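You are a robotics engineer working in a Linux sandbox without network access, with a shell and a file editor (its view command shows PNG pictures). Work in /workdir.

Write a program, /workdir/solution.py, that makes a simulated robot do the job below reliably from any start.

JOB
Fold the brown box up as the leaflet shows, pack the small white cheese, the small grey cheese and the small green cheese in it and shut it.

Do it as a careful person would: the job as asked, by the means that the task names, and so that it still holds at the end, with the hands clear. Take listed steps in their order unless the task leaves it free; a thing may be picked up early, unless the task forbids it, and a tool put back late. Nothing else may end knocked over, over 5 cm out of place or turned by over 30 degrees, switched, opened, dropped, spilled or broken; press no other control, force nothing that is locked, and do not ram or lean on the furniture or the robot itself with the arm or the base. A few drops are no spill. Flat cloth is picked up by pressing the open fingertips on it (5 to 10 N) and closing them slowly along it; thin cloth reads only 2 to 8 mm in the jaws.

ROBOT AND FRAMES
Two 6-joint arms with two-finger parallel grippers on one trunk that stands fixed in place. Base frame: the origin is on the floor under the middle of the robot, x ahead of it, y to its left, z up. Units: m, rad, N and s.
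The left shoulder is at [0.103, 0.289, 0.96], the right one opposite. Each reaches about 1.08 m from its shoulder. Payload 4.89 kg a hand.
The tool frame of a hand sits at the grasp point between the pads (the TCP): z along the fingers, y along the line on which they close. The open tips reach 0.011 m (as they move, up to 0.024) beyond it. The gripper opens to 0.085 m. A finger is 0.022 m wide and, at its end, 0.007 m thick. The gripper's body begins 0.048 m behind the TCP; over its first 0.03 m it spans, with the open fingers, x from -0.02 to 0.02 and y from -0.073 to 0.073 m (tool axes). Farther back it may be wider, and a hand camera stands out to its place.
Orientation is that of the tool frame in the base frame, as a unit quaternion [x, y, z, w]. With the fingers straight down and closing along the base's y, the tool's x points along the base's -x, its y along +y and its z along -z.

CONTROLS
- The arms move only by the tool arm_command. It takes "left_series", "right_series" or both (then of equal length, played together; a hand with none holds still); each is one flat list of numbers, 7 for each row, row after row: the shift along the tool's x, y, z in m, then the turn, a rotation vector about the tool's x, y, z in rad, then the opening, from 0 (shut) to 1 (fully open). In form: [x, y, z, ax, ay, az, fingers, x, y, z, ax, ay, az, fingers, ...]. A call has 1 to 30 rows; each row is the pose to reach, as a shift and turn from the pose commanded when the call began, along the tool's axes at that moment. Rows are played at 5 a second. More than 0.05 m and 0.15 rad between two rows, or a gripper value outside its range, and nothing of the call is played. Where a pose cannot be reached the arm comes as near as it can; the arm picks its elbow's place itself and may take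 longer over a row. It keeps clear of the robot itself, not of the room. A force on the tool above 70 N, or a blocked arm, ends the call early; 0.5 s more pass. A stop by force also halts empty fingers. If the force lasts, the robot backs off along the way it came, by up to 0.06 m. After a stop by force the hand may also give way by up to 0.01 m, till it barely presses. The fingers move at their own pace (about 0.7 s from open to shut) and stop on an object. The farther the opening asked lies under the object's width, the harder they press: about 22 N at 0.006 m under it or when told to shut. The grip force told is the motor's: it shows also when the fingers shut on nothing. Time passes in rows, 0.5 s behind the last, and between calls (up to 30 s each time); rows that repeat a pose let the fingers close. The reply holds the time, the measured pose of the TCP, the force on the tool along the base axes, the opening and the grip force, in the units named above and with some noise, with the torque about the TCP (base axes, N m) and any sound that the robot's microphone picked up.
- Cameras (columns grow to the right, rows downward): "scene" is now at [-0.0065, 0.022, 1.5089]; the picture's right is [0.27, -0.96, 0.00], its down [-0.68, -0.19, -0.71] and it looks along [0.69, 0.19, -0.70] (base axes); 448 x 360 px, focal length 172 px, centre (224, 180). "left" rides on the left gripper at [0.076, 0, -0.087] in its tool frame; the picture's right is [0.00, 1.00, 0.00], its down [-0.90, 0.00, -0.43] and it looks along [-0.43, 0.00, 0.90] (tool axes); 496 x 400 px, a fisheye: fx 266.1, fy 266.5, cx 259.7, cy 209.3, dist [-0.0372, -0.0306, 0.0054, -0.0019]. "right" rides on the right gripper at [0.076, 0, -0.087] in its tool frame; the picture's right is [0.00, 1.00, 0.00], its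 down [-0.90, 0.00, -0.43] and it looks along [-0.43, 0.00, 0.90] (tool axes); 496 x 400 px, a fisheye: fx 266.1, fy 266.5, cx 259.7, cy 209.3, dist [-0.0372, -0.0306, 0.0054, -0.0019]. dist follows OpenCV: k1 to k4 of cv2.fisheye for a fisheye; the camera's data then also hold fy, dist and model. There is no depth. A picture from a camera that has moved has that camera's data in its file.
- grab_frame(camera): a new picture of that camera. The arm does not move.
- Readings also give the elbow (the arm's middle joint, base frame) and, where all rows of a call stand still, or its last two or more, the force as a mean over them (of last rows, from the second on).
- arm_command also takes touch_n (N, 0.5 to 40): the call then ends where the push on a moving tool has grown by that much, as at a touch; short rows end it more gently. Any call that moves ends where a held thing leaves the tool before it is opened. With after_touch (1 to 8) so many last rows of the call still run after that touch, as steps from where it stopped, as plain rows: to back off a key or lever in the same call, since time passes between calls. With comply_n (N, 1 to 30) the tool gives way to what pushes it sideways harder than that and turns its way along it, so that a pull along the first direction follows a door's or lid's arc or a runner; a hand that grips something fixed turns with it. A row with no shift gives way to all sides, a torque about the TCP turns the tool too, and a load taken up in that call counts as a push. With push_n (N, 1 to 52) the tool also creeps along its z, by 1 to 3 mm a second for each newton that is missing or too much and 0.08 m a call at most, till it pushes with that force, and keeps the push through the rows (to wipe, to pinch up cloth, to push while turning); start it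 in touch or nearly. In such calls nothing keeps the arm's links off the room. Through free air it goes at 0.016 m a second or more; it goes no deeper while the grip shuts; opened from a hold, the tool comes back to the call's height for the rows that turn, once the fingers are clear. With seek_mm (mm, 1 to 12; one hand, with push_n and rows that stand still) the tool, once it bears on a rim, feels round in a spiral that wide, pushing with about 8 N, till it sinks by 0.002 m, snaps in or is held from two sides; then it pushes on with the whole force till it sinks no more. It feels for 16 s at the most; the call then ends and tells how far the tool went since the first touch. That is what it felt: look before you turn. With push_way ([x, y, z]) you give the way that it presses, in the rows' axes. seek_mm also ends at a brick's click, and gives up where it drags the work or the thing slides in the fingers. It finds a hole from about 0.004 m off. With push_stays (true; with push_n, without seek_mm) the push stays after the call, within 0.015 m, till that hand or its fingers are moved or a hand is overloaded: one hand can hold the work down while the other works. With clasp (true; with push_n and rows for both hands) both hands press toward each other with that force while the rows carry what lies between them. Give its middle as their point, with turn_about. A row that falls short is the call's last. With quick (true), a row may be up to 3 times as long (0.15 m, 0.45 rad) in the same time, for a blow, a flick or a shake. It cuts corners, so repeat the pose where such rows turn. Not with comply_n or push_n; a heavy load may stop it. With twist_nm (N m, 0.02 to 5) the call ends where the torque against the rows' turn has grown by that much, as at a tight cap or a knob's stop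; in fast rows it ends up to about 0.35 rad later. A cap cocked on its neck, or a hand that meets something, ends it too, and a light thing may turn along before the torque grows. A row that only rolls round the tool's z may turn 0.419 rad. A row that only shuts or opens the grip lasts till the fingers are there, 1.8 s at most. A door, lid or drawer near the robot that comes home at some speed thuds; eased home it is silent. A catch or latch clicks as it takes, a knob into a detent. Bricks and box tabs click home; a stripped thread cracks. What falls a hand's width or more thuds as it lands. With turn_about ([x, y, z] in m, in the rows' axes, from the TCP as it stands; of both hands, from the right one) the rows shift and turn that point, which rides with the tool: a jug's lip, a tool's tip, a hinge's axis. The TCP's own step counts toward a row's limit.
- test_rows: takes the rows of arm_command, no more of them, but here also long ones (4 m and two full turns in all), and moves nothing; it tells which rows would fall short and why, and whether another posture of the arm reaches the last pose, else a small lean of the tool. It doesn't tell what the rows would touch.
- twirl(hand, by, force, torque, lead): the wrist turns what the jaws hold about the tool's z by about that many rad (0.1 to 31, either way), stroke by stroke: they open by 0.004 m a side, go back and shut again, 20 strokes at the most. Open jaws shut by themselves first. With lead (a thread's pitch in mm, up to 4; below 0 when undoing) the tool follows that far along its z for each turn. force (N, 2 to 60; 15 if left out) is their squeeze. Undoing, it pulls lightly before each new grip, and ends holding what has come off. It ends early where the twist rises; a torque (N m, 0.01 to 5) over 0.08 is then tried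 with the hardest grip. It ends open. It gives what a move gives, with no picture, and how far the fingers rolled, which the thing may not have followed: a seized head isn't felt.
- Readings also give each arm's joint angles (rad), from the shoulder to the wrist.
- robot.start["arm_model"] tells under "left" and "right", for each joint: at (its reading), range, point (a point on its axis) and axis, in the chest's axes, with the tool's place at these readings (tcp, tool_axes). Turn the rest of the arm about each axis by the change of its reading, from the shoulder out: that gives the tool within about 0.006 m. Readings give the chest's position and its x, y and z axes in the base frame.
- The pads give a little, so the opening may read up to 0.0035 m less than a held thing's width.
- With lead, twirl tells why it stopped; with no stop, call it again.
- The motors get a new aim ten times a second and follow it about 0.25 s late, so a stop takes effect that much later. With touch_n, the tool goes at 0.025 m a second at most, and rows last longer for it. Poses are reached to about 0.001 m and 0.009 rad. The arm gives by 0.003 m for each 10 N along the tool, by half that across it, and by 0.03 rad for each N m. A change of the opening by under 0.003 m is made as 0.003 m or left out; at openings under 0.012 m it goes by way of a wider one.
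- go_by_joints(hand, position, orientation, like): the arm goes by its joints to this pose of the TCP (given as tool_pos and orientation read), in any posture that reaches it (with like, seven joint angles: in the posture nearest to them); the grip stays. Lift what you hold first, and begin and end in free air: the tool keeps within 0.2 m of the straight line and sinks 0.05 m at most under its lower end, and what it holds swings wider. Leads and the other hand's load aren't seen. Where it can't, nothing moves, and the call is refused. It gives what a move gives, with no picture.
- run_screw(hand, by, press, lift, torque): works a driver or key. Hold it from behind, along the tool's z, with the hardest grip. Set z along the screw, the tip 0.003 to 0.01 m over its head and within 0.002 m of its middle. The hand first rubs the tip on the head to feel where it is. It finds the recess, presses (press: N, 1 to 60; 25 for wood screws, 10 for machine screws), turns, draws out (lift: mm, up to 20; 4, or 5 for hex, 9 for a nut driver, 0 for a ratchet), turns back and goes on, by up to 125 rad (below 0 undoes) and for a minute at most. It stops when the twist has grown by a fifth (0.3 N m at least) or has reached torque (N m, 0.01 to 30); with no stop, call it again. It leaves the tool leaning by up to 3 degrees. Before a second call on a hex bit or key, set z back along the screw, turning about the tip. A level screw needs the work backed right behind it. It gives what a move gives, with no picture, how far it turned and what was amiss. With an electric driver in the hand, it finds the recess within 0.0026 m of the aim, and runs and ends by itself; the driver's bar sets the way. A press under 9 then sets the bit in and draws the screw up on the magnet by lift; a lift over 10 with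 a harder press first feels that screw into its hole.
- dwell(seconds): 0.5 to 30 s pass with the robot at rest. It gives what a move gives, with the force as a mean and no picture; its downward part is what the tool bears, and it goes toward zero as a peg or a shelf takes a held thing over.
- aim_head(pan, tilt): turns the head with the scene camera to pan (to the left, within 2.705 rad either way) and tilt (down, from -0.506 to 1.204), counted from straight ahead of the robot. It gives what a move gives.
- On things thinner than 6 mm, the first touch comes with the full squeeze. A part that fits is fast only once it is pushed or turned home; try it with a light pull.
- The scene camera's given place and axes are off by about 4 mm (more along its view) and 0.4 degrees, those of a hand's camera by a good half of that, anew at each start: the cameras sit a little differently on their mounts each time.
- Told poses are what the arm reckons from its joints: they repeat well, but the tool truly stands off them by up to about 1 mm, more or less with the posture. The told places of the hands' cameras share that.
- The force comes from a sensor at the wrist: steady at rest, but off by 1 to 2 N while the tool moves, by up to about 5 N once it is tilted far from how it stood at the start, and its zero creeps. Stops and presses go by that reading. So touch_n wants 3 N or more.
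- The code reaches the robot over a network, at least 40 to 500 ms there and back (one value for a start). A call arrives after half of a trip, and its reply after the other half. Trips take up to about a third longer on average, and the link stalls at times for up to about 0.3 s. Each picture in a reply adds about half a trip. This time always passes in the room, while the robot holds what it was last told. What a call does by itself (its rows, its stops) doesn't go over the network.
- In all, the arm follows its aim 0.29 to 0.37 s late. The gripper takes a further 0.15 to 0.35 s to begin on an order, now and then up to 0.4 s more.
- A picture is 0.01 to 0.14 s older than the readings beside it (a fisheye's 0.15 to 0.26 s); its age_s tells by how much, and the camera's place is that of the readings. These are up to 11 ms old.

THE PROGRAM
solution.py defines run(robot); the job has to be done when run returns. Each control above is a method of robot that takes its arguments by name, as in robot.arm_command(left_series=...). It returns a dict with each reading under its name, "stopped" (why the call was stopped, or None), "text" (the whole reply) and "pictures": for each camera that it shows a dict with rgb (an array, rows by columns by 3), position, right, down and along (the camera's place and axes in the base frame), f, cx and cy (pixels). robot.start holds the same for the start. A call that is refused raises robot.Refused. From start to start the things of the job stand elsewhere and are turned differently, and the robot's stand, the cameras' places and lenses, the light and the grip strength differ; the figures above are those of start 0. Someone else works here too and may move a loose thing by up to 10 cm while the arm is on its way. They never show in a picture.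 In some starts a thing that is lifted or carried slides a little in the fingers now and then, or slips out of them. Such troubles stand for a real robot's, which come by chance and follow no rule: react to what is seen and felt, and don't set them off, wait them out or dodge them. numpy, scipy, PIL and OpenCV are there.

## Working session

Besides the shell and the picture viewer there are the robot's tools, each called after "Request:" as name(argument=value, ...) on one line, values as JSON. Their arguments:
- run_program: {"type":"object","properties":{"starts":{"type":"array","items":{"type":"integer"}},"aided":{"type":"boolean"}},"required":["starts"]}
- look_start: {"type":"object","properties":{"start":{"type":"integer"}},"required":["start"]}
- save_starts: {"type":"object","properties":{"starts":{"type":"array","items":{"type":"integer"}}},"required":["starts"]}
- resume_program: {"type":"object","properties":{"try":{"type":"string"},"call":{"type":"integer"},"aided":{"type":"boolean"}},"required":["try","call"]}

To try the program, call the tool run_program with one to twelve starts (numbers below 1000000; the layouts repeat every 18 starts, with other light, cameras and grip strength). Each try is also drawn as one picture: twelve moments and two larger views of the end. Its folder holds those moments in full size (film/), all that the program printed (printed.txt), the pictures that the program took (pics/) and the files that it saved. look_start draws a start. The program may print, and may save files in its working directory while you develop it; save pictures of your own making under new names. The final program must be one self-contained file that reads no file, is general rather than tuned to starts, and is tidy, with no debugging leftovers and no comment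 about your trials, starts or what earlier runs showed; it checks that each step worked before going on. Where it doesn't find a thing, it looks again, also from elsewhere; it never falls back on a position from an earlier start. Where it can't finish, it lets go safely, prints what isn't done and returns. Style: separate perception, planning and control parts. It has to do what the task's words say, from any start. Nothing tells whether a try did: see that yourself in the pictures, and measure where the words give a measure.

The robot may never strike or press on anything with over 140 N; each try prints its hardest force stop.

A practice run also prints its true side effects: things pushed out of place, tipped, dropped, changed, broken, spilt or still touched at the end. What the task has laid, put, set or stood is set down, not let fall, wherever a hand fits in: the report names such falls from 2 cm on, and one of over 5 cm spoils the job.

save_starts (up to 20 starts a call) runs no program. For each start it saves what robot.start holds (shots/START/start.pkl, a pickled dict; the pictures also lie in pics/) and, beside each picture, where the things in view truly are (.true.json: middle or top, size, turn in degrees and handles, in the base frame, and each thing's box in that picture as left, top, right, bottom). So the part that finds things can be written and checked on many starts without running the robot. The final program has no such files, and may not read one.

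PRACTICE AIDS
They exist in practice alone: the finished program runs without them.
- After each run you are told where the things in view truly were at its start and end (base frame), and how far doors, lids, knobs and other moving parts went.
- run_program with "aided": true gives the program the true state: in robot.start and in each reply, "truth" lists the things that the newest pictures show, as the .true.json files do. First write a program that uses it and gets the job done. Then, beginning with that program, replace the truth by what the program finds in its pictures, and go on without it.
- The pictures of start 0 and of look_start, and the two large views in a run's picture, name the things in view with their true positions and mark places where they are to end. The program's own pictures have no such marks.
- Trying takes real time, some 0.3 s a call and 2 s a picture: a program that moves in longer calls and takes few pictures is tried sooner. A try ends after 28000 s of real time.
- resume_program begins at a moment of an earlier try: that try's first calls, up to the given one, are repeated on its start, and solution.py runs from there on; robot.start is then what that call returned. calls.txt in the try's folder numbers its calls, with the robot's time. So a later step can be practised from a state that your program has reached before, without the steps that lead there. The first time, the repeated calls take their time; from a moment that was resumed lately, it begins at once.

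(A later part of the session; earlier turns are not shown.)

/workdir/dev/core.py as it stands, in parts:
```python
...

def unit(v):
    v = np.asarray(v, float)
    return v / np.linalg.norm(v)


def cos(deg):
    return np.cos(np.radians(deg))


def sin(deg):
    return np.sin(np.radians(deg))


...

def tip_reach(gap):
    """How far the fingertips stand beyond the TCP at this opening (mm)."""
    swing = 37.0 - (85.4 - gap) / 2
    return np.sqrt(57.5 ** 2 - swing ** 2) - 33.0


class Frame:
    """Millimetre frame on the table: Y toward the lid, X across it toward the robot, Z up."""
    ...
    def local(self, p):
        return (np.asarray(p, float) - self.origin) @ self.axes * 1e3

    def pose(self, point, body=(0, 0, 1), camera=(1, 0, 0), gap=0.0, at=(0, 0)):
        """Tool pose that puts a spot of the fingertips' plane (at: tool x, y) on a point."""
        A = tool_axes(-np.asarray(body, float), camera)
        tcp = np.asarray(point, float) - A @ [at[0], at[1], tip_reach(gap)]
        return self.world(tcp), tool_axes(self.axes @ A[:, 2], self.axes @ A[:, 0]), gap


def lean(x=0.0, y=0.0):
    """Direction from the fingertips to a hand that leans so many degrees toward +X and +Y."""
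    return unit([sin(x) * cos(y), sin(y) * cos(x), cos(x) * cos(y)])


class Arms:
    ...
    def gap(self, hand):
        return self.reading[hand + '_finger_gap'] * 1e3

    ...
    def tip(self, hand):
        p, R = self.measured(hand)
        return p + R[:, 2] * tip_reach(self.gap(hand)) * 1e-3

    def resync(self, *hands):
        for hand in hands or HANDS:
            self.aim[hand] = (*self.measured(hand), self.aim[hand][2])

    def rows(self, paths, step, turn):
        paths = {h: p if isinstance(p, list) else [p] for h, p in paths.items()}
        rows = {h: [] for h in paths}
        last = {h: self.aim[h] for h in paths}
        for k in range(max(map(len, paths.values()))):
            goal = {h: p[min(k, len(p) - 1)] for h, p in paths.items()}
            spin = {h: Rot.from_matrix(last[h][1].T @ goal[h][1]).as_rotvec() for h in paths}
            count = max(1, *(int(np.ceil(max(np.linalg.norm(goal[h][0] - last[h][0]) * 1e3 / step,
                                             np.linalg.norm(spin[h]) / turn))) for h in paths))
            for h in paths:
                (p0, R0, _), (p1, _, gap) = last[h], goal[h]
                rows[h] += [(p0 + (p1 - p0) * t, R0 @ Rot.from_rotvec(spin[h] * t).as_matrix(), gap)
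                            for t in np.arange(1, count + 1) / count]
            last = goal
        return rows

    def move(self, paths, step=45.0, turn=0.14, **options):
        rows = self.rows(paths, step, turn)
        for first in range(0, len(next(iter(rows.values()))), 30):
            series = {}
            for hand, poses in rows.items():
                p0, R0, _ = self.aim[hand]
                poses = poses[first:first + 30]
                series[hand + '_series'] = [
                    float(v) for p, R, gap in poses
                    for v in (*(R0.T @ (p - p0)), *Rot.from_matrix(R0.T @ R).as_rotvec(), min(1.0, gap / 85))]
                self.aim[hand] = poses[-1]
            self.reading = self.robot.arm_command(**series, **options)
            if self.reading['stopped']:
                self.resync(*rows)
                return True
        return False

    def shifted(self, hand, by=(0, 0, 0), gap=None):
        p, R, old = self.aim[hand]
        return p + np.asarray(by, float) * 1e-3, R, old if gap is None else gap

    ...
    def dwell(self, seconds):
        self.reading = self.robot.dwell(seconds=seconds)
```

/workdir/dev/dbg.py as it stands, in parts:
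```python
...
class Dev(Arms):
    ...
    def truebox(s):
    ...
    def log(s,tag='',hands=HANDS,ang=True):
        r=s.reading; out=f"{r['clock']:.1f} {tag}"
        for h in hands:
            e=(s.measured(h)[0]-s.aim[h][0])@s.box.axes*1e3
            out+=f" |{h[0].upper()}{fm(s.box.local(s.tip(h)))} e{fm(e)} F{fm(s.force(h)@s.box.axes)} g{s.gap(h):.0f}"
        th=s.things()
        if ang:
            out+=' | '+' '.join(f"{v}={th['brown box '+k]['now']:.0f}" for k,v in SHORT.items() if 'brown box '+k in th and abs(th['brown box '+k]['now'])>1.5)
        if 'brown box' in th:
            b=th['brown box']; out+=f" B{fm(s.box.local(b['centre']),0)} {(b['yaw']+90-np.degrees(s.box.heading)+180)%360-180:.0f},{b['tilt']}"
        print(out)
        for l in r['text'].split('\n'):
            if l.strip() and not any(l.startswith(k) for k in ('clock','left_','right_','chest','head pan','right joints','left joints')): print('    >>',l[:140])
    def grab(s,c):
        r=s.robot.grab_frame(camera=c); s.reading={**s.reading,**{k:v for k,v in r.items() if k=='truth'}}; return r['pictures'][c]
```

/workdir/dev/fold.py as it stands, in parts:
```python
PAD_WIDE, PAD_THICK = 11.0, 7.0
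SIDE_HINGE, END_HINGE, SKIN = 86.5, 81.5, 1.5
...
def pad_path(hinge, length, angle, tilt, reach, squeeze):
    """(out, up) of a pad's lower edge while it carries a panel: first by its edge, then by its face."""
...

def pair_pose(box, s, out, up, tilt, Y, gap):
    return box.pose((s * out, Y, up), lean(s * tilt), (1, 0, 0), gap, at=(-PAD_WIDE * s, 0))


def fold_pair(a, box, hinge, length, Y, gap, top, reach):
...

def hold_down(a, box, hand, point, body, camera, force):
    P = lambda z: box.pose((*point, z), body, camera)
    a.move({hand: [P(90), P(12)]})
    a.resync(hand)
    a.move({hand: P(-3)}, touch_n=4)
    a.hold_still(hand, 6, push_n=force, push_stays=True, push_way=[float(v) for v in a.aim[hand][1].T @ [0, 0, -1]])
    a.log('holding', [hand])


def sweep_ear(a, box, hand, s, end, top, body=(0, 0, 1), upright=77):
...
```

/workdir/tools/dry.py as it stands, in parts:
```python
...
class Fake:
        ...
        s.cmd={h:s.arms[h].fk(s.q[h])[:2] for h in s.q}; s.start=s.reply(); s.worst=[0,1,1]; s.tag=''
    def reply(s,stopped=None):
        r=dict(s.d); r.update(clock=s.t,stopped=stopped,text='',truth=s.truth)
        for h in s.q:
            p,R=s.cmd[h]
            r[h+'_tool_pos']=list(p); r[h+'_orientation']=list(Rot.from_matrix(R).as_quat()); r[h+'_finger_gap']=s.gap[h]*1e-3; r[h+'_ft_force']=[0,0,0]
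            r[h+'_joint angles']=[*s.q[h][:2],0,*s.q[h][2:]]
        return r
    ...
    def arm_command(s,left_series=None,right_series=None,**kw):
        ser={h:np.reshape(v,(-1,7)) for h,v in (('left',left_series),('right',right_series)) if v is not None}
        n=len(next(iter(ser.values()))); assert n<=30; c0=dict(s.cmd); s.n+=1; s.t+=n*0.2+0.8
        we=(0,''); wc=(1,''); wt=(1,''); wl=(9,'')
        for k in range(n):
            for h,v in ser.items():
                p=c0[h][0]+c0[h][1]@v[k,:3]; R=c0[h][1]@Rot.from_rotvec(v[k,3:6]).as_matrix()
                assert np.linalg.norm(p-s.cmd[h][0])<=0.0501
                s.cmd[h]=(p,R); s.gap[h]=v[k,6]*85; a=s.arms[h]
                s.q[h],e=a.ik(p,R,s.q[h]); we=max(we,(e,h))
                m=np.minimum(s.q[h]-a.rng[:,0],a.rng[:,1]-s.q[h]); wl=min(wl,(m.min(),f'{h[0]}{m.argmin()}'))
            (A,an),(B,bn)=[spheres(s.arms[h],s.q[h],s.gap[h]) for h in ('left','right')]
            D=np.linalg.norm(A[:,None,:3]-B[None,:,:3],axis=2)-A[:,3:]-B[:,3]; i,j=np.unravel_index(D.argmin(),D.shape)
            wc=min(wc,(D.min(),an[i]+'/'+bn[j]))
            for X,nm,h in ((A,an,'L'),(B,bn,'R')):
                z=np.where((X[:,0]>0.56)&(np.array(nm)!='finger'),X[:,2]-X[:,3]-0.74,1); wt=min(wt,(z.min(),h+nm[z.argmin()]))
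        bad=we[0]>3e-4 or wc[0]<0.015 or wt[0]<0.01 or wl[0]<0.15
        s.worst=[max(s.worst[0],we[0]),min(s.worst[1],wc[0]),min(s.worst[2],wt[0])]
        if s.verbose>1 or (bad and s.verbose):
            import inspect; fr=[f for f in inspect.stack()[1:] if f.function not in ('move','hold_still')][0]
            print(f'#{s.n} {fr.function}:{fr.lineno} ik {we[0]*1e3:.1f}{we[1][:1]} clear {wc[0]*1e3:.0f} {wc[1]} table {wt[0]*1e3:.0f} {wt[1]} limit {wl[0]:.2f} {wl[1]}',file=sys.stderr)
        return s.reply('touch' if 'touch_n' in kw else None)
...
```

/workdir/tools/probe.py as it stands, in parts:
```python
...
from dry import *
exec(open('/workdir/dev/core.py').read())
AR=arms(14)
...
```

```bash
cd /workdir; grep -v '>>' runs/013*/printed.txt | head -12 | cut -c1-220
```

```text
0.7748000000000002 -0.0412 -87.0
10.7 floor True |L(152.8 0.4 0.0) e(0.0 0.0 0.0) F(0.1 -0.3 1.0) g85 |  B(-0 -0 1) 0,0
11.9 floor False |R(-141.7 12.9 41.6) e(11.8 13.0 43.9) F(0.1 0.1 0.3) g85 |  B(-0 -0 1) 0,0
13.4 squeezed |L(141.8 -0.5 0.0) e(0.3 -0.5 -0.3) F(0.3 0.3 -0.3) g85 |R(-129.6 12.5 43.0) e(12.4 12.6 42.3) F(-0.2 0.3 0.0) g85 |  B(-5 0 2) -1,0
15.1 to 22 |L(139.6 -0.6 18.6) e(0.0 -0.6 0.2) F(0.2 -0.6 -0.1) g85 |R(-127.5 12.5 61.5) e(12.5 12.6 42.7) F(0.2 0.2 0.4) g85 |  B(-5 0 2) -1,0
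16.5 to 46 |L(130.4 -0.1 34.6) e(0.3 -0.1 0.3) F(0.1 -0.4 -0.2) g85 |R(-117.0 13.2 77.9) e(13.7 13.3 42.4) F(0.4 0.1 0.3) g85 |  B(-5 0 2) -1,0
18.2 to 80 |L(103.5 0.2 33.9) e(0.3 0.1 0.9) F(1.4 -0.8 0.9) g85 |R(-92.4 13.2 80.3) e(14.0 13.2 41.3) F(-0.1 0.5 0.3) g85 |  B(-5 0 2) -1,0
19.9 to 120 |L(79.4 0.3 25.8) e(-0.2 0.3 -0.1) F(1.3 -1.2 1.2) g85 |R(-67.9 12.8 71.2) e(13.3 12.9 40.8) F(-0.2 0.1 0.4) g85 |  B(-5 0 2) -1,0
21.2 to 140 |L(70.5 0.2 17.6) e(-0.1 0.2 0.6) F(1.7 -1.4 2.1) g85 |R(-59.9 12.8 62.9) e(12.8 12.9 40.7) F(-0.2 0.0 0.1) g85 |  B(-5 0 2) -1,0
22.9 held |L(70.6 0.2 17.6) e(0.0 0.2 0.6) F(1.4 -1.4 2.0) g85 |R(-59.9 12.8 62.9) e(12.8 12.9 40.7) F(-0.3 0.0 -0.1) g85 |  B(-5 0 2) -1,0
24.8 released |L(132.6 -0.3 87.2) e(0.5 -0.3 -0.1) F(0.3 -0.2 0.3) g85 |R(-117.0 13.4 133.1) e(15.9 13.5 42.9) F(0.3 0.3 -0.2) g85 |  B(-5 0 2) -1,0
33.2 holding |R(1.8 46.5 3.1) e(0.2 0.4 -1.2) F(6.8 0.9 24.7) g0 |  B(-1 -0 1) 0,0
```

```bash
cd /workdir && python3 - <<'E'
s=open('dev/core.py').read()
s=s.replace("""            if self.reading['stopped']:
""","""            if self.reading['stopped'] or 'out of reach' in self.reading['text']:
""")
open('dev/core.py','w').write(s)
E
cat >> dev/fold.py <<'E'


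FRONT_END, LID_END = -187.5, 321.0


def end_pose(box, end, out, up):
    Y = (LID_END if end > 0 else FRONT_END) + end * out
    return box.pose((0, Y, up), lean(0, 4 * end), (0, -end, 0), 85, at=(PAD_WIDE, 0))


def carry_blank(a, box, goal):
    ends = {'left': -1, 'right': 1}
    a.move({h: [end_pose(box, e, 8, z) for z in (70, 8)] for h, e in ends.items()})
    a.resync()
    floor = {}
    for h, e in ends.items():
        a.move({h: end_pose(box, e, 8, -3)}, touch_n=3)
        floor[h] = box.local(a.tip(h))[2] - 0.77
        a.log('floor', [h])
    a.move({h: [end_pose(box, e, o, floor[h] + 0.8) for o in (7, -1.5)] for h, e in ends.items()}, step=5)
    a.log('clasped')
    turn = (goal.heading - box.heading + np.pi) % (2 * np.pi) - np.pi
    count = int(np.ceil((np.hypot(goal.x - box.x, goal.y - box.y) + 0.33 * abs(turn)) / 0.015)) + 1
    way = [Frame(box.x + (goal.x - box.x) * t, box.y + (goal.y - box.y) * t, box.heading + turn * t)
           for t in np.arange(1, count + 1) / count]
    a.move({h: [end_pose(f, e, -1.5, floor[h] + 0.8) for f in way] for h, e in ends.items()})
    a.box = goal
    a.log('carried')
    a.move({h: [end_pose(goal, e, 8, z) for z in (floor[h] + 1, 90)] for h, e in ends.items()})
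    a.log('off')
E
cat > dev/e2.py <<'E'
def run(robot):
    a=Dev(robot); a.box=box=a.truebox()
    goal=Frame(0.745,-0.10,-np.pi/2)
    carry_blank(a,box,goal)
    a.box=box=a.truebox() if a.reading['text'] else goal; print(box.x,box.y,np.degrees(box.heading))
    fold_pair(a,box,86.5,48.5,0,85,140,33)
    a.move({'left':box.pose((130,-150,100)),'right':box.pose((-60,60,100),lean(0,20),(1,0,0))})
    if a.reading['text']: a.box=box=a.truebox()
    hold_down(a,box,'right',(0,45),lean(0,20),(1,0,0),25)
    sweep_ear(a,box,'left',1,-1,158,lean(0,-5))
    sweep_ear(a,box,'left',-1,-1,158,lean(0,-5))
    a.dwell(1); a.log('end')
    a.grab('left');a.grab('right')
E
./mk dev/fold.py dev/e2.py && python3 tools/dry.py 14 1
```

```text
calls 32 time 50 worst [ 0.1 46.2 51.4]
```

Request:
run_program(starts=[14], aided=true)

```text
start 14: the program ran to its end; ended at 57 s after 32 calls; force stops 0; side effects: cheese box is still touched; picture: runs/014_start14/film.png
truly, at the start (base frame, m): brown box middle [0.775, -0.041, 0.741], turned -177.0 degrees; small white cheese middle [0.955, 0.268, 0.749], turned -139.0 degrees; brown box inside top [0.775, -0.043, 0.743], turned -177.0 degrees; small grey cheese middle [0.643, 0.237, 0.749], turned -159.0 degrees; small green cheese middle [0.941, 0.164, 0.749], turned 173.0 degrees; brown box right lid wing middle [0.684, -0.256, 0.741], turned to 0.0 degrees (shut 90.0, open 0.0); brown box lid middle [0.784, -0.248, 0.741], turned to 0.0 degrees (shut 90.0, open 0.0); brown box right back ear middle [0.669, -0.152, 0.741], turned to 0.0 degrees (shut 90.0, open 0.0); brown box back wall middle [0.78, -0.147, 0.741], turned to -0.0 degrees (shut 90.0, open 0.0); brown box lid flap middle [0.789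, -0.344, 0.741], turned to 0.0 degrees (shut 90.0, open 0.0); brown box left lid wing middle [0.885, -0.247, 0.741], turned to 0.0 degrees (shut 90.0, open 0.0); brown box right side middle [0.664, -0.046, 0.741], turned to 0.0 degrees (shut 90.0, open 0.0); brown box left back ear middle [0.891, -0.142, 0.741], turned to 0.0 degrees (shut 90.0, open 0.0); brown box left side middle [0.886, -0.036, 0.741], turned to 0.0 degrees (shut 90.0, open 0.0); brown box right front ear middle [0.659, 0.061, 0.741], turned to -0.0 degrees (shut 90.0, open 0.0); brown box front wall middle [0.77, 0.065, 0.741], turned to -0.0 degrees (shut 90.0, open 0.0)
truly, at the end (base frame, m): brown box middle [0.731, -0.099, 0.741], turned -179.0 degrees; small white cheese middle [0.955, 0.268, 0.749], turned -139.0 degrees; brown box inside top [0.731, -0.101, 0.743], turned -179.0 degrees; small grey cheese middle [0.643, 0.237, 0.749], turned -159.0 degrees; small green cheese middle [0.941, 0.164, 0.749], turned 173.0 degrees; brown box back wall middle [0.733, -0.205, 0.741], turned to 0.2 degrees (shut 90.0, open 0.0); brown box front wall middle [0.729, 0.007, 0.742], turned to 0.3 degrees (shut 90.0, open 0.0); brown box left front ear middle [0.84, 0.01, 0.747], turned to -0.9 degrees (shut 90.0, open 0.0); brown box left back ear middle [0.843, -0.203, 0.747], turned to 0.0 degrees (shut 90.0, open 0.0); brown box right back ear middle [0.622, -0.207, 0.747], turned to 0.0 degrees (shut 90.0, open 0.0); brown box left side middle [0.841, -0.097, 0.747], turned to 13.9 degrees (shut 90.0, open 0.0); brown box right side middle [0.621, -0.101, 0.747], turned to 13.0 degrees (shut 90.0, open 0.0); brown box wall top middle [0.729, 0.035, 0.742], turned to -0.0 degrees (shut 90.0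, open 0.0); brown box inner wall middle [0.728, 0.062, 0.742], turned to -0.0 degrees (shut 90.0, open 0.0); brown box lid middle [0.734, -0.306, 0.742], turned to -0.1 degrees (shut 90.0, open 0.0); brown box left lid wing middle [0.835, -0.308, 0.742], turned to 0.0 degrees (shut 90.0, open 0.0)
truly, parts that move: brown box right lid wing turns from 90 (shut) to 0 (open) degrees: 0 at the start, 0 to 0 on the way, 0 at the end; brown box lid turns from 90 (shut) to 0 (open) degrees: 0 at the start, -0.1 to 0.1 on the way, -0.1 at the end; brown box right back ear turns from 90 (shut) to 0 (open) degrees: 0 at the start, 0 to 0 on the way, 0 at the end; brown box back wall turns from 90 (shut) to 0 (open) degrees: -0 at the start, -1.2 to 0.2 on the way, 0.2 at the end; brown box lid flap turns from 90 (shut) to 0 (open) degrees: 0 at the start, 0 to 0 on the way, -0 at the end; brown box left lid wing turns from 90 (shut) to 0 (open) degrees: 0 at the start, 0 to 0 on the way, 0 at the end; brown box right side turns from 90 (shut) to 0 (open) degrees: 0 at the start, 0 to 16.5 on the way, 13 at the end; brown box left back ear turns from 90 (shut) to 0 (open) degrees: 0 at the start, 0 to 0 on the way, 0 at the end
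70.0
17.0 floor True |L(152.4 0.6 -0.1) e(0.0 0.0 0.0) F(-0.5 -0.6 0.2) g85 |  B(-0 -0 1) 0,0
    >> stopped in row 1 (left hand): the force on the tool changed by as much as was asked; the commanded pose now lies on the row's line, as far a
18.5 floor True |R(-153.2 0.2 0.2) e(0.0 0.0 0.0) F(-0.1 0.7 1.1) g85 |  B(-0 -0 1) 0,0
    >> stopped in row 1 (right hand): the force on the tool changed by as much as was asked; the commanded pose now lies on the row's line, as far 
20.0 squeezed |L(146.6 1.1 0.0) e(5.1 1.1 -0.2) F(16.3 -1.1 4.1) g85 |R(-146.0 -0.1 2.0) e(-4.3 -0.1 1.5) F(-15.9 -1.1 -0.1) g85 |  B(1 1 2) 0,0
21.7 to 22 |L(147.4 1.1 15.5) e(7.7 1.1 -2.8) F(20.3 1.0 -1.3) g85 |R(-145.0 0.1 20.9) e(-5.3 0.1 2.3) F(-19.9 -0.8 0.3) g85 |  B(1 1 19) 0,1
23.2 to 46 |L(130.3 -0.4 34.5) e(0.1 -0.4 0.3) F(0.6 0.1 0.0) g85 |R(-130.6 -0.3 35.7) e(-0.3 -0.3 0.3) F(-0.2 -0.0 0.1) g85 | Rs=16 Ls=15 B(15 1 2) 1,0
24.9 to 80 |L(103.9 -0.1 33.5) e(0.7 -0.1 0.6) F(0.9 -0.2 0.7) g85 |R(-106.2 -0.4 38.6) e(-0.3 -0.4 -0.2) F(-0.7 0.4 0.7) g85 | Rs=16 Ls=15 B(15 1 2) 1,0
26.6 to 120 |L(80.0 0.1 25.8) e(0.4 0.0 -0.0) F(1.2 -0.3 1.6) g85 |R(-80.4 0.3 30.4) e(0.2 0.3 -0.0) F(-0.4 -0.3 0.1) g85 | Rs=16 Ls=15 B(15 1 2) 1,0
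27.8 to 140 |L(71.1 0.3 17.4) e(0.5 0.2 0.5) F(1.8 -0.6 1.7) g85 |R(-72.3 -0.5 21.9) e(-0.1 -0.5 -0.2) F(-0.1 -0.0 0.2) g85 | Rs=16 Ls=15 B(15 1 2) 1,0
29.6 held |L(71.1 0.2 17.3) e(0.5 0.1 0.4) F(1.5 -1.0 1.6) g85 |R(-72.2 -0.5 21.9) e(0.0 -0.5 -0.2) F(-0.4 -0.1 0.4) g85 | Rs=16 Ls=15 B(15 1 2) 1,0
31.4 released |L(132.1 0.2 86.7) e(-0.1 0.1 -0.6) F(1.4 -0.1 0.3) g85 |R(-133.0 -0.6 90.0) e(-0.5 -0.6 -0.1) F(-0.2 -0.0 0.3) g85 | Rs=16 Ls=15 B(15 1 2) 1,0
38.4 holding |R(-0.1 45.3 3.0) e(0.0 0.3 -1.2) F(6.7 0.8 24.2) g0 | Rs=16 Ls=15 B(-1 -0 1) 0,0
42.3 ear 90 |L(54.2 -87.3 20.3) e(1.5 0.2 0.7) F(0.5 -0.4 0.1) g0 | Rs=13 Ls=15 B(-1 -0 1) 0,0
44.2 ear 158 |L(63.0 -49.8 18.2) e(0.6 0.2 0.9) F(-0.5 0.3 -0.6) g0 | Rs=13 Ls=15 B(-1 -0 1) 0,0
46.8 ear off |L(51.3 -77.0 80.5) e(0.5 0.4 0.5) F(-0.2 0.2 0.2) g0 | Rs=13 Ls=15 B(-1 -0 1) 0,0
51.2 ear 90 |L(-52.6 -86.9 20.6) e(0.2 0.6 1.0) F(-0.3 0.1 -0.2) g0 | Rs=13 Ls=14 B(-1 -0 1) 0,0
53.1 ear 158 |L(-62.1 -49.4 18.2) e(0.5 0.5 0.9) F(0.3 -0.1 0.6) g0 | Rs=13 Ls=14 B(-1 -0 1) 0,0
54.8 ear off |L(-50.7 -76.4 81.1) e(0.4 1.0 1.1) F(0.4 0.3 0.2) g0 | Rs=13 Ls=14 B(-1 -0 1) 0,0
56.5 end |L(-50.3 -76.4 81.0) e(0.8 1.0 1.0) F(0.4 0.3 0.1) g0 |R(-0.7 45.1 3.0) e(-0.6 0.1 -1.2) F(5.1 0.4 24.4) g0 | Rs=13 Ls=14 B(-1 -0 1) 0,0
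```

```bash
cd /workdir; grep -v '>> stopped' runs/014*/printed.txt | head -10 | cut -c1-220
```

```text
5.1 floor |L(-0.0 -206.3 0.7) e(0.0 0.0 0.0) F(0.1 0.3 0.7) g85 |  B(-0 -0 1) 0,0
6.5 floor |R(0.0 339.9 1.0) e(0.0 0.0 0.0) F(0.0 0.2 1.2) g85 |  B(-0 -0 1) 0,0
8.0 clasped |L(-0.4 -199.5 0.7) e(-0.4 -2.4 0.6) F(0.8 -8.9 3.2) g85 |R(-0.3 333.4 0.9) e(-0.3 2.9 0.5) F(0.5 8.7 2.1) g85 |  B(-0 -1 2) 0,0
10.3 carried |L(-0.6 -200.6 0.6) e(-0.6 -3.5 0.5) F(0.5 -9.7 2.2) g85 |R(-0.3 332.6 0.9) e(-0.3 2.1 0.5) F(-0.8 6.6 2.2) g85 |  B(-0 -2 2) 0,0
11.8 off |L(0.1 -206.3 89.4) e(0.1 0.2 0.0) F(0.1 0.3 0.2) g85 |R(0.3 340.1 89.3) e(0.3 0.1 -0.1) F(-0.2 0.1 -0.1) g85 |  B(-0 -2 1) 0,0
0.74475 -0.098375 270.0
17.0 floor True |L(152.4 0.6 -0.1) e(0.0 0.0 0.0) F(-0.5 -0.6 0.2) g85 |  B(-0 -0 1) 0,0
18.5 floor True |R(-153.2 0.2 0.2) e(0.0 0.0 0.0) F(-0.1 0.7 1.1) g85 |  B(-0 -0 1) 0,0
20.0 squeezed |L(146.6 1.1 0.0) e(5.1 1.1 -0.2) F(16.3 -1.1 4.1) g85 |R(-146.0 -0.1 2.0) e(-4.3 -0.1 1.5) F(-15.9 -1.1 -0.1) g85 |  B(1 1 2) 0,0
21.7 to 22 |L(147.4 1.1 15.5) e(7.7 1.1 -2.8) F(20.3 1.0 -1.3) g85 |R(-145.0 0.1 20.9) e(-5.3 0.1 2.3) F(-19.9 -0.8 0.3) g85 |  B(1 1 19) 0,1
```

```bash
cd /workdir && python3 - <<'E'
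s=open('dev/fold.py').read()
i=s.index('def pair_pose'); j=s.index('def hold_down')
new='''class Hinge:
    """A crease on the table, seen from its end: 'out' runs toward the panel's free edge."""

    def __init__(self, box, root, out, camera):
        self.box, self.root, self.out, self.camera = box, np.array([*root, 0.0]), np.array([*out, 0.0]), np.array(camera, float)
        self.lead = np.sign(np.cross([0, 0, -1], self.camera) @ -self.out)

    def pose(self, out, up, tilt=0.0, roll=0.0, gap=0.0):
        """The leading finger's lower edge at (out, up); the hand tilts outward and rolls toward its camera."""
        body = (self.out * sin(tilt) + np.array([0, 0, cos(tilt)])) * cos(roll) + self.camera * sin(roll)
        return self.box.pose(self.root + self.out * out + [0, 0, up], body, self.camera, gap,
                             at=(0, self.lead * (gap / 2 + PAD_THICK)))

    def where(self, a, hand):
        p = self.box.local(a.tip(hand)) - self.root
        return p @ self.out - a.gap(hand) / 2 - PAD_THICK, p[2]


def meet_edge(a, hinge, hand, length):
    a.move({hand: [hinge.pose(length + 7, z) for z in (75, 8)]})
    a.resync(hand)
    on_table = a.move({hand: hinge.pose(length + 7, -2.5)}, touch_n=3)
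    floor = hinge.where(a, hand)[1] if on_table else 0.0
    a.move({hand: hinge.pose(length + 6, floor + 0.3)})
    felt = a.move({hand: hinge.pose(length - 7, floor + 0.3)}, touch_n=4)
    edge = hinge.where(a, hand)[0]
    a.log(f'edge {on_table} {felt} floor {floor:.1f} out {edge:.1f}', [hand])
    return edge, floor


def raise_panel(a, hinge, hand, length, top, reach, tilt=10, roll=10):
    edge, floor = meet_edge(a, hinge, hand, length)
    def P(angle):
        t = np.interp(angle, [30, 90], [0, tilt])
        squeeze = np.interp(angle, [0, 15, 35, 60], [6, 5.5, 3, 1.5])
        out, up = pad_path(edge - length, length, angle, t, reach, squeeze)
        return hinge.pose(out, up + floor + 0.2, t, np.interp(angle, [20, 80], [0, roll]))
    a.move({hand: [P(0), P(0)]}); a.log('squeezed')
    for angles in ((5, 10, 15, 22), (30, 38, 46), (54, 62, 70, 80), (90, 100, 110, 120), np.linspace(125, top, 3)):
        a.move({hand: [P(t) for t in angles]})
        a.log(f'to {angles[-1]}', [hand])
    a.dwell(1); a.log('held', [hand])
    a.move({hand: [P(t) for t in (top - 20, top - 40)] + [hinge.pose(28, z, tilt, roll) for z in (35, 90)]})
    a.log('released', [hand])


def let_go(a, hand):
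    a.resync(hand)
    a.move({hand: a.shifted(hand, (0, 0, 85))})
    a.resync(hand)


'''
s=s[:i]+new+s[j:]
open('dev/fold.py','w').write(s)
E
cat > dev/e3.py <<'E'
def run(robot):
    a=Dev(robot); a.box=box=a.truebox() if a.reading['text'] else Frame(0.745,-0.1,-np.pi/2)
    cam={'left':(0,-1,0),'right':(0,1,0)}
    for s,lifter,holder in ((-1,'right','left'),(1,'left','right')):
        hinge=Hinge(box,(s*SIDE_HINGE,0),(s,0),cam[lifter])
        body=lean(5 if s<0 else 0,15*cam[holder][1])
        a.move({lifter:hinge.pose(55,90),holder:box.pose((-s*62,0,90),body,cam[holder])})
        hold_down(a,box,holder,(-s*62,0),body,cam[holder],30)
        raise_panel(a,hinge,lifter,48.5,140,33,tilt=15 if s>0 else 5)
        if s<0: let_go(a,holder)
        if a.reading['text']: a.box=box=a.truebox()
    let_go(a,'right')
    hold_down(a,box,'right',(0,45),lean(0,20),(1,0,0),25)
    sweep_ear(a,box,'left',1,-1,158,lean(0,-5))
    sweep_ear(a,box,'left',-1,-1,158,lean(0,-5))
    a.dwell(1); a.log('end')
    a.grab('left');a.grab('right')
E
./mk dev/fold.py dev/e3.py && python3 tools/dry.py 14 2 2>&1 | awk '{print $1,$2,$4,$6,$7,$12,$13}' | column -c 200; head -12 runs/014*/calls.txt | tr '\n' ';'
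```

```text
1 3.6 s arm_command;2 5.1 s arm_command;3 6.5 s arm_command;4 8.0 s arm_command;5 10.3 s arm_command;6 11.8 s arm_command;7 15.4 s arm_command;8 17.0 s arm_command;9 18.5 s arm_command;10 20.0 s arm_command;11 21.7 s arm_command;12 23.2 s arm_command;bash: column: command not found
```

```bash
cd /workdir && python3 tools/dry.py 14 1
```

```text
calls 48 time 72 worst [ 0.1 24.6 59.6]
```

Request:
resume_program(try="014_start14", call=6, aided=true)

```text
start 14: the program ran to its end; ended at 86 s after 48 calls; force stops 0; side effects: cheese box is still touched; picture: runs/015_start14/film.png
truly, at the start (base frame, m): brown box middle [0.775, -0.041, 0.741], turned -177.0 degrees; small white cheese middle [0.955, 0.268, 0.749], turned -139.0 degrees; brown box inside top [0.775, -0.043, 0.743], turned -177.0 degrees; small grey cheese middle [0.643, 0.237, 0.749], turned -159.0 degrees; small green cheese middle [0.941, 0.164, 0.749], turned 173.0 degrees; brown box right lid wing middle [0.684, -0.256, 0.741], turned to 0.0 degrees (shut 90.0, open 0.0); brown box lid middle [0.784, -0.248, 0.741], turned to 0.0 degrees (shut 90.0, open 0.0); brown box right back ear middle [0.669, -0.152, 0.741], turned to 0.0 degrees (shut 90.0, open 0.0); brown box back wall middle [0.78, -0.147, 0.741], turned to -0.0 degrees (shut 90.0, open 0.0); brown box lid flap middle [0.789, -0.344, 0.741], turned to 0.0 degrees (shut 90.0, open 0.0); brown box left lid wing middle [0.885, -0.247, 0.741], turned to 0.0 degrees (shut 90.0, open 0.0); brown box right side middle [0.664, -0.046, 0.741], turned to 0.0 degrees (shut 90.0, open 0.0); brown box left back ear middle [0.891, -0.142, 0.741], turned to 0.0 degrees (shut 90.0, open 0.0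); brown box left side middle [0.886, -0.036, 0.741], turned to 0.0 degrees (shut 90.0, open 0.0); brown box right front ear middle [0.659, 0.061, 0.741], turned to -0.0 degrees (shut 90.0, open 0.0); brown box front wall middle [0.77, 0.065, 0.741], turned to -0.0 degrees (shut 90.0, open 0.0)
truly, at the end (base frame, m): brown box middle [0.746, -0.098, 0.741], turned 180.0 degrees; small white cheese middle [0.955, 0.268, 0.749], turned -139.0 degrees; brown box inside top [0.746, -0.099, 0.743], turned 180.0 degrees; small grey cheese middle [0.643, 0.237, 0.749], turned -159.0 degrees; small green cheese middle [0.941, 0.164, 0.749], turned 173.0 degrees; brown box back wall middle [0.745, -0.204, 0.741], turned to 0.1 degrees (shut 90.0, open 0.0); brown box front wall middle [0.746, 0.009, 0.742], turned to 0.1 degrees (shut 90.0, open 0.0); brown box left front ear middle [0.857, 0.009, 0.742], turned to -0.0 degrees (shut 90.0, open 0.0); brown box right back ear middle [0.634, -0.203, 0.742], turned to 0.1 degrees (shut 90.0, open 0.0); brown box left back ear middle [0.856, -0.204, 0.742], turned to 0.1 degrees (shut 90.0, open 0.0); brown box right side middle [0.635, -0.097, 0.742], turned to 0.1 degrees (shut 90.0, open 0.0); brown box wall top middle [0.746, 0.036, 0.742], turned to -0.0 degrees (shut 90.0, open 0.0); brown box left side middle [0.857, -0.098, 0.741], turned to 0.1 degrees (shut 90.0, open 0.0); brown box inner wall middle [0.746, 0.064, 0.742], turned to -0.0 degrees (shut 90.0, open 0.0); brown box lid middle [0.745, -0.305, 0.742], turned to -0.1 degrees (shut 90.0, open 0.0); brown box right lid wing middle [0.644, -0.308, 0.742], turned to 0.0 degrees (shut 90.0, open 0.0)
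truly, parts that move: brown box right lid wing turns from 90 (shut) to 0 (open) degrees: 0 at the start, 0 to 0 on the way, 0 at the end; brown box lid turns from 90 (shut) to 0 (open) degrees: 0 at the start, -0.1 to 0.1 on the way, -0.1 at the end; brown box right back ear turns from 90 (shut) to 0 (open) degrees: 0 at the start, 0 to 0.1 on the way, 0.1 at the end; brown box back wall turns from 90 (shut) to 0 (open) degrees: -0 at the start, -0 to 0.1 on the way, 0.1 at the end; brown box lid flap turns from 90 (shut) to 0 (open) degrees: 0 at the start, 0 to 0 on the way, -0 at the end; brown box left lid wing turns from 90 (shut) to 0 (open) degrees: 0 at the start, 0 to 0 on the way, 0 at the end; brown box right side turns from 90 (shut) to 0 (open) degrees: 0 at the start, 0 to 0.1 on the way, 0.1 at the end; brown box left back ear turns from 90 (shut) to 0 (open) degrees: 0 at the start, 0 to 0.1 on the way, 0.1 at the end
.3) e(0.0 0.0 0.0) F(-0.1 0.9 0.5) g0 |R(-71.9 178.4 31.4) e(0.3 0.0 -50.0) F(-0.1 0.4 0.5) g0 |  B(-0 -0 1) 0,0
    >> left hand out of reach, approached as far as the arm can: row 1 (row 1: joint 6 at its end (1 is at the shoulder); short by 0.01 m and 0.14 
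45.9 to 22 |L(26.5 -127.9 115.3) e(0.0 0.0 0.0) F(-0.1 0.6 0.3) g0 |  B(-0 -0 1) 0,0
    >> left hand out of reach, approached as far as the arm can: row 1 (row 1: joint 6 at its end (1 is at the shoulder); short by 0.01 m and 0.14 
47.0 to 46 |L(26.7 -127.7 115.3) e(0.0 0.0 0.0) F(-0.6 0.8 0.6) g0 |  B(-0 -0 1) 0,0
    >> left hand out of reach, approached as far as the arm can: row 1 (row 1: joint 6 at its end (1 is at the shoulder); short by 0.01 m and 0.14 
48.1 to 80 |L(25.8 -128.6 115.5) e(0.0 0.0 0.0) F(-0.7 -0.0 0.1) g0 |  B(-0 -0 1) 0,0
    >> left hand out of reach, approached as far as the arm can: row 1 (row 1: joint 6 at its end (1 is at the shoulder); short by 0.01 m and 0.14 
49.1 to 120 |L(25.8 -128.6 115.5) e(0.0 0.0 0.0) F(-0.2 -0.0 0.5) g0 |  B(-0 -0 1) 0,0
    >> left hand out of reach, approached as far as the arm can: row 1 (row 1: joint 6 at its end (1 is at the shoulder); short by 0.01 m and 0.14 
50.2 to 140.0 |L(24.8 -128.8 115.6) e(0.0 0.0 0.0) F(-0.1 0.5 0.1) g0 |  B(-0 -0 1) 0,0
    >> left hand out of reach, approached as far as the arm can: row 1 (row 1: joint 6 at its end (1 is at the shoulder); short by 0.01 m and 0.14 
51.9 held |L(24.8 -128.8 115.6) e(0.0 0.0 0.0) F(0.1 0.4 0.0) g0 |  B(-0 -0 1) 0,0
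53.0 released |L(24.8 -128.7 115.7) e(0.0 0.0 0.0) F(-0.8 0.4 0.2) g0 |  B(-0 -0 1) 0,0
    >> left hand out of reach, approached as far as the arm can: row 1 (row 1: joint 6 at its end (1 is at the shoulder); short by 0.01 m and 0.14 
63.5 holding |R(0.3 45.8 3.1) e(0.1 0.1 -1.4) F(7.6 3.6 24.8) g0 |  B(-0 -1 1) 0,0
71.1 ear 90 |L(52.8 -88.3 20.4) e(0.0 -0.8 0.8) F(-0.1 0.2 0.4) g0 |  B(-0 -1 1) 0,0
72.9 ear 158 |L(62.5 -50.1 17.9) e(-0.1 -0.1 0.6) F(-0.1 0.3 0.6) g0 |  B(-0 -1 1) 0,0
75.5 ear off |L(49.8 -77.7 80.2) e(-1.1 -0.2 0.2) F(-0.3 -0.0 -0.2) g0 |  B(-1 -1 1) 0,0
79.9 ear 90 |L(-53.2 -88.2 20.0) e(-0.5 -0.6 0.4) F(-0.1 0.1 0.7) g0 |  B(-1 -1 1) 0,0
81.8 ear 158 |L(-62.8 -50.2 18.0) e(-0.2 -0.1 0.7) F(-0.2 -0.1 -0.3) g0 |  B(-1 -1 1) 0,0
83.5 ear off |L(-51.5 -77.6 79.6) e(-0.5 -0.1 -0.4) F(0.4 0.3 0.4) g0 |  B(-1 -1 1) 0,0
85.2 end |L(-51.4 -77.4 79.7) e(-0.4 0.1 -0.3) F(0.4 -0.1 -0.2) g0 |R(-0.2 45.6 3.1) e(-0.4 -0.1 -1.4) F(5.8 2.6 24.5) g0 |  B(-1 -1 1) 0,0
```

```bash
cd /workdir; grep -v '>> stopped' runs/015*/printed.txt | head -12 | cut -c1-220
```

```text
18.9 holding |L(25.6 -125.8 46.1) e(0.2 -0.2 -35.4) F(0.1 0.4 0.6) g0 |  B(-0 -0 1) 0,0
23.4 edge True True floor 81.0 out -19.9 |R(-73.6 179.5 81.0) e(0.0 0.0 0.0) F(0.5 0.3 0.5) g0 |  B(-0 -0 1) 0,0
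    >> right hand out of reach, approached as far as the arm can: row 1 (row 1: joint 6 at its end (1 is at the shoulder); short by 0.016 m and 0.1
24.5 squeezed |L(25.6 -125.8 30.6) e(0.2 -0.2 -50.9) F(-0.3 -0.1 0.7) g0 |R(-73.6 179.6 81.1) e(0.0 0.0 0.0) F(0.5 0.5 0.1) g0 |  B(-0 -0 1) 0,0
    >> right hand out of reach, approached as far as the arm can: row 1 (row 1: joint 6 at its end (1 is at the shoulder); short by 0.015 m and 0.1
25.6 to 22 |R(-73.5 179.7 81.0) e(0.0 0.0 0.0) F(0.1 0.7 0.0) g0 |  B(-0 -0 1) 0,0
    >> right hand out of reach, approached as far as the arm can: row 1 (row 1: joint 6 at its end (1 is at the shoulder); short by 0.015 m and 0.1
26.7 to 46 |R(-73.5 179.7 81.0) e(0.0 0.0 0.0) F(0.2 0.4 0.1) g0 |  B(-0 -0 1) 0,0
    >> right hand out of reach, approached as far as the arm can: row 1 (row 1: joint 6 at its end (1 is at the shoulder); short by 0.015 m and 0.1
27.8 to 80 |R(-73.6 179.6 81.0) e(0.0 0.0 0.0) F(0.2 0.2 0.0) g0 |  B(-0 -0 1) 0,0
    >> right hand out of reach, approached as far as the arm can: row 1 (row 1: joint 6 at its end (1 is at the shoulder); short by 0.015 m and 0.1
28.8 to 120 |R(-72.3 178.4 81.2) e(0.0 0.0 0.0) F(0.2 0.3 0.1) g0 |  B(-0 -0 1) 0,0
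```

```bash
cd /workdir && python3 - <<'E'
s=open('dev/core.py').read()
i=s.index('    def rows(self'); j=s.index('    def move(self')
s=s[:i]+'''    def rows(self, paths, step, turn):
        paths = {h: p if isinstance(p, list) else [p] for h, p in paths.items()}
        rows = {h: [] for h in paths}
        last = {h: self.aim[h] for h in paths}
        for k in range(max(map(len, paths.values()))):
            goal = {h: p[min(k, len(p) - 1)] for h, p in paths.items()}
            ends = {h: (to_wrist(last[h][1]), to_wrist(goal[h][1])) for h in paths}
            count = max(1, *(int(np.ceil(max(np.linalg.norm(goal[h][0] - last[h][0]) * 1e3 / step,
                                             1.15 * np.linalg.norm(w1 - w0) / turn)))
                             for h, (w0, w1) in ends.items()))
            for h, (w0, w1) in ends.items():
                p0, (p1, _, gap) = last[h][0], goal[h]
                rows[h] += [(p0 + (p1 - p0) * t, from_wrist(w0 + (w1 - w0) * t), gap)
                            for t in np.arange(1, count + 1) / count]
            last = goal
        return rows

'''+s[j:]
s=s.replace('''def tip_reach(''','''DOWN = np.diag([-1.0, 1.0, -1.0])


def to_wrist(R):
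    """Tilt (two numbers) and roll of a tool against straight down; blending these never winds the wrist up."""
    axis = np.cross(DOWN[:, 2], R[:, 2])
    tilt = axis * np.arctan2(np.linalg.norm(axis), -R[2, 2]) / max(np.linalg.norm(axis), 1e-9)
    flat = Rot.from_rotvec(-tilt).as_matrix() @ R @ DOWN
    return np.array([tilt[0], tilt[1], np.arctan2(flat[1, 0], flat[0, 0])])


def from_wrist(w):
    return (Rot.from_rotvec([w[0], w[1], 0]) * Rot.from_rotvec([0, 0, w[2]])).as_matrix() @ DOWN


def tip_reach(''')
s=s.replace("""            if self.reading['stopped'] or 'out of reach' in self.reading['text']:
                self.resync(*rows)
""","""            if 'out of reach' in self.reading['text']:
                self.resync(*rows)
                raise Trouble('a pose is out of reach')
            if self.reading['stopped']:
                self.resync(*rows)
""")
s=s.replace('''def unit(v):''','''class Trouble(Exception):
    """A step did not work."""


def unit(v):''')
open('dev/core.py','w').write(s)
s=open('dev/dbg.py').read()
s=s.replace("'right joints','left joints')): print('    >>',l[:140])","'right joints','left joints','stopped in row')): print('    >>',l[:140])\n        if r['stopped'] and 'as much as was asked' not in r['text']: print('    STOP',r['stopped'][:150])")
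open('dev/dbg.py','w').write(s)
s=open('tools/dry.py').read()
s=s.replace("    def reply(s","""    def place(s,folder,call):
        pass
    def reply(s""")
s=s.replace("assert np.linalg.norm(p-s.cmd[h][0])<=0.0501","assert np.linalg.norm(p-s.cmd[h][0])<=0.0501 and Rot.from_matrix(R@s.cmd[h][1].T).magnitude()<=0.1501")
open('tools/dry.py','w').write(s)
E
./mk dev/fold.py dev/e3.py && python3 tools/dry.py 14 1
```

```text
calls 48 time 73 worst [ 0.1 24.6 59.6]
```

Request:
resume_program(try="014_start14", call=6, aided=true)

```text
start 14: the program ran to its end; ended at 100 s after 48 calls; force stops 0; side effects: cheese box is still touched; picture: runs/016_start14/film.png
truly, at the start (base frame, m): brown box middle [0.775, -0.041, 0.741], turned -177.0 degrees; small white cheese middle [0.955, 0.268, 0.749], turned -139.0 degrees; brown box inside top [0.775, -0.043, 0.743], turned -177.0 degrees; small grey cheese middle [0.643, 0.237, 0.749], turned -159.0 degrees; small green cheese middle [0.941, 0.164, 0.749], turned 173.0 degrees; brown box right lid wing middle [0.684, -0.256, 0.741], turned to 0.0 degrees (shut 90.0, open 0.0); brown box lid middle [0.784, -0.248, 0.741], turned to 0.0 degrees (shut 90.0, open 0.0); brown box right back ear middle [0.669, -0.152, 0.741], turned to 0.0 degrees (shut 90.0, open 0.0); brown box back wall middle [0.78, -0.147, 0.741], turned to -0.0 degrees (shut 90.0, open 0.0); brown box lid flap middle [0.789, -0.344, 0.741], turned to 0.0 degrees (shut 90.0, open 0.0); brown box left lid wing middle [0.885, -0.247, 0.741], turned to 0.0 degrees (shut 90.0, open 0.0); brown box right side middle [0.664, -0.046, 0.741], turned to 0.0 degrees (shut 90.0, open 0.0); brown box left back ear middle [0.891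, -0.142, 0.741], turned to 0.0 degrees (shut 90.0, open 0.0); brown box left side middle [0.886, -0.036, 0.741], turned to 0.0 degrees (shut 90.0, open 0.0); brown box right front ear middle [0.659, 0.061, 0.741], turned to -0.0 degrees (shut 90.0, open 0.0); brown box front wall middle [0.77, 0.065, 0.741], turned to -0.0 degrees (shut 90.0, open 0.0)
truly, at the end (base frame, m): brown box middle [0.748, -0.098, 0.741], turned 180.0 degrees; small white cheese middle [0.955, 0.268, 0.749], turned -139.0 degrees; brown box inside top [0.748, -0.1, 0.743], turned 180.0 degrees; small grey cheese middle [0.643, 0.237, 0.749], turned -159.0 degrees; small green cheese middle [0.941, 0.164, 0.749], turned 173.0 degrees; brown box back wall middle [0.748, -0.205, 0.741], turned to 0.1 degrees (shut 90.0, open 0.0); brown box front wall middle [0.749, 0.008, 0.742], turned to 0.0 degrees (shut 90.0, open 0.0); brown box left front ear middle [0.86, 0.008, 0.744], turned to -0.0 degrees (shut 90.0, open 0.0); brown box left back ear middle [0.858, -0.205, 0.744], turned to 0.0 degrees (shut 90.0, open 0.0); brown box left side middle [0.859, -0.099, 0.744], turned to 6.8 degrees (shut 90.0, open 0.0); brown box right back ear middle [0.637, -0.204, 0.742], turned to 0.1 degrees (shut 90.0, open 0.0); brown box wall top middle [0.749, 0.036, 0.742], turned to -0.0 degrees (shut 90.0, open 0.0); brown box right side middle [0.637, -0.098, 0.742], turned to 0.1 degrees (shut 90.0, open 0.0); brown box inner wall middle [0.749, 0.063, 0.742], turned to -0.0 degrees (shut 90.0, open 0.0); brown box lid middle [0.747, -0.306, 0.742], turned to -0.1 degrees (shut 90.0, open 0.0); brown box left lid wing middle [0.848, -0.309, 0.742], turned to 0.0 degrees (shut 90.0, open 0.0)
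truly, parts that move: brown box right lid wing turns from 90 (shut) to 0 (open) degrees: 0 at the start, 0 to 0 on the way, 0 at the end; brown box lid turns from 90 (shut) to 0 (open) degrees: 0 at the start, -0.2 to 0 on the way, -0.1 at the end; brown box right back ear turns from 90 (shut) to 0 (open) degrees: 0 at the start, 0 to 0.1 on the way, 0.1 at the end; brown box back wall turns from 90 (shut) to 0 (open) degrees: -0 at the start, -0 to 0.2 on the way, 0.1 at the end; brown box lid flap turns from 90 (shut) to 0 (open) degrees: 0 at the start, 0 to 0 on the way, -0 at the end; brown box left lid wing turns from 90 (shut) to 0 (open) degrees: 0 at the start, 0 to 0 on the way, 0 at the end; brown box right side turns from 90 (shut) to 0 (open) degrees: 0 at the start, 0 to 0.1 on the way, 0.1 at the end; brown box left back ear turns from 90 (shut) to 0 (open) degrees: 0 at the start, 0 to 0 on the way, 0 at the end
 -0 1) 0,0
30.8 squeezed |L(62.2 0.0 5.2) e(0.1 0.4 -0.5) F(7.6 -2.9 30.5) g0 |R(-140.4 -0.0 0.3) e(-4.4 0.1 -0.0) F(-14.2 -1.2 -0.2) g0 |  B(-0 -0 1) 0,0
32.5 to 22 |R(-136.9 0.3 17.8) e(-2.5 0.5 -0.8) F(-10.4 -0.8 -0.5) g0 | Ls=21 B(-0 1 1) 0,0
34.0 to 46 |R(-125.8 0.4 34.5) e(-0.3 0.6 -0.7) F(-0.2 0.4 0.2) g0 | Ls=7 B(-0 1 1) 0,0
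35.7 to 80 |R(-101.0 0.1 35.2) e(-0.5 0.3 -0.4) F(0.2 0.0 -0.1) g0 | Ls=7 B(-0 1 1) 0,0
37.4 to 120 |R(-76.4 0.7 28.6) e(0.1 0.9 -1.2) F(-0.3 0.1 0.0) g0 | Ls=7 B(-0 1 1) 0,0
38.9 to 140.0 |R(-68.3 0.4 21.9) e(-0.6 0.6 -0.5) F(-0.5 -0.3 0.3) g0 | Ls=7 B(-0 1 1) 0,0
40.6 held |R(-68.1 0.4 21.8) e(-0.4 0.6 -0.6) F(-0.6 -0.2 0.4) g0 | Ls=7 B(-0 1 1) 0,0
42.4 released |R(-121.5 0.3 88.0) e(-0.1 0.5 -1.4) F(0.2 0.0 0.1) g0 | Ls=7 B(-0 1 1) 0,0
51.1 holding |R(-62.6 -0.1 5.1) e(-0.6 -0.3 -0.8) F(9.5 1.8 28.9) g0 | Ls=7 B(-1 -1 1) 0,0
57.6 edge True True floor -0.2 out 46.2 |L(139.7 -0.0 0.2) e(0.0 0.0 0.0) F(1.4 0.3 0.2) g0 | Ls=7 B(-2 -1 1) 0,0
58.9 squeezed |L(137.9 0.2 -0.0) e(4.1 0.3 -0.0) F(9.6 -0.4 3.2) g0 |R(-64.8 -0.2 5.2) e(-2.6 -0.4 -0.7) F(3.2 1.3 28.7) g0 | Ls=7 B(-3 -1 1) 0,0
60.6 to 22 |L(132.8 -0.2 18.2) e(0.8 -0.2 -0.1) F(-0.2 -0.0 -0.2) g0 | Ls=7 B(-3 -1 1) 0,0
62.1 to 46 |L(124.6 -0.5 34.5) e(1.0 -0.5 0.0) F(1.0 0.3 0.4) g0 | Ls=7 B(-3 -1 1) 0,0
63.8 to 80 |L(97.2 0.3 32.3) e(0.5 0.3 0.1) F(0.9 0.2 1.7) g0 | Ls=7 B(-3 -1 1) 0,0
65.5 to 120 |L(75.0 -0.1 28.0) e(0.5 0.0 -0.3) F(0.5 -0.3 1.3) g0 | Ls=7 B(-3 -1 1) 0,0
66.9 to 140.0 |L(66.3 0.0 21.7) e(0.6 0.1 0.8) F(0.7 0.7 1.9) g0 | Ls=7 B(-3 -1 1) 0,0
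68.7 held |L(66.4 -0.1 21.6) e(0.7 0.0 0.7) F(1.1 0.9 2.0) g0 | Ls=7 B(-3 -1 1) 0,0
70.6 released |L(122.2 0.2 88.3) e(1.0 0.3 0.1) F(0.5 0.4 0.4) g0 | Ls=7 B(-3 -1 1) 0,0
79.4 holding |R(-0.2 45.2 2.9) e(0.1 -0.1 -1.4) F(7.3 1.1 25.0) g0 | Ls=7 B(0 1 1) 0,0
85.8 ear 90 |L(53.9 -87.9 19.5) e(1.2 -0.3 -0.1) F(-0.3 -0.0 0.2) g0 | Ls=7 B(0 1 1) 0,0
87.7 ear 158 |L(63.2 -50.0 17.8) e(0.8 -0.0 0.5) F(-0.5 -0.4 0.9) g0 | Ls=7 B(0 1 1) 0,0
89.4 ear off |L(51.4 -78.0 79.5) e(0.4 -0.6 -0.5) F(0.3 0.3 0.2) g0 | Ls=7 B(0 1 1) 0,0
93.7 ear 90 |L(-52.1 -88.0 20.2) e(0.7 -0.5 0.6) F(0.3 -0.1 0.5) g0 | Ls=7 B(0 -0 1) 0,0
95.6 ear 158 |L(-61.7 -50.3 17.7) e(0.8 -0.3 0.4) F(0.2 -0.2 0.8) g0 | Ls=7 B(0 -0 1) 0,0
97.3 ear off |L(-50.6 -78.0 80.5) e(0.5 -0.6 0.5) F(0.4 0.2 0.1) g0 | Ls=7 B(0 -0 1) 0,0
99.0 end |L(-50.5 -78.0 80.5) e(0.5 -0.6 0.5) F(0.4 0.4 -0.1) g0 |R(-0.7 45.2 2.9) e(-0.4 -0.1 -1.4) F(5.8 0.3 24.3) g0 | Ls=7 B(0 -0 1) 0,0
```

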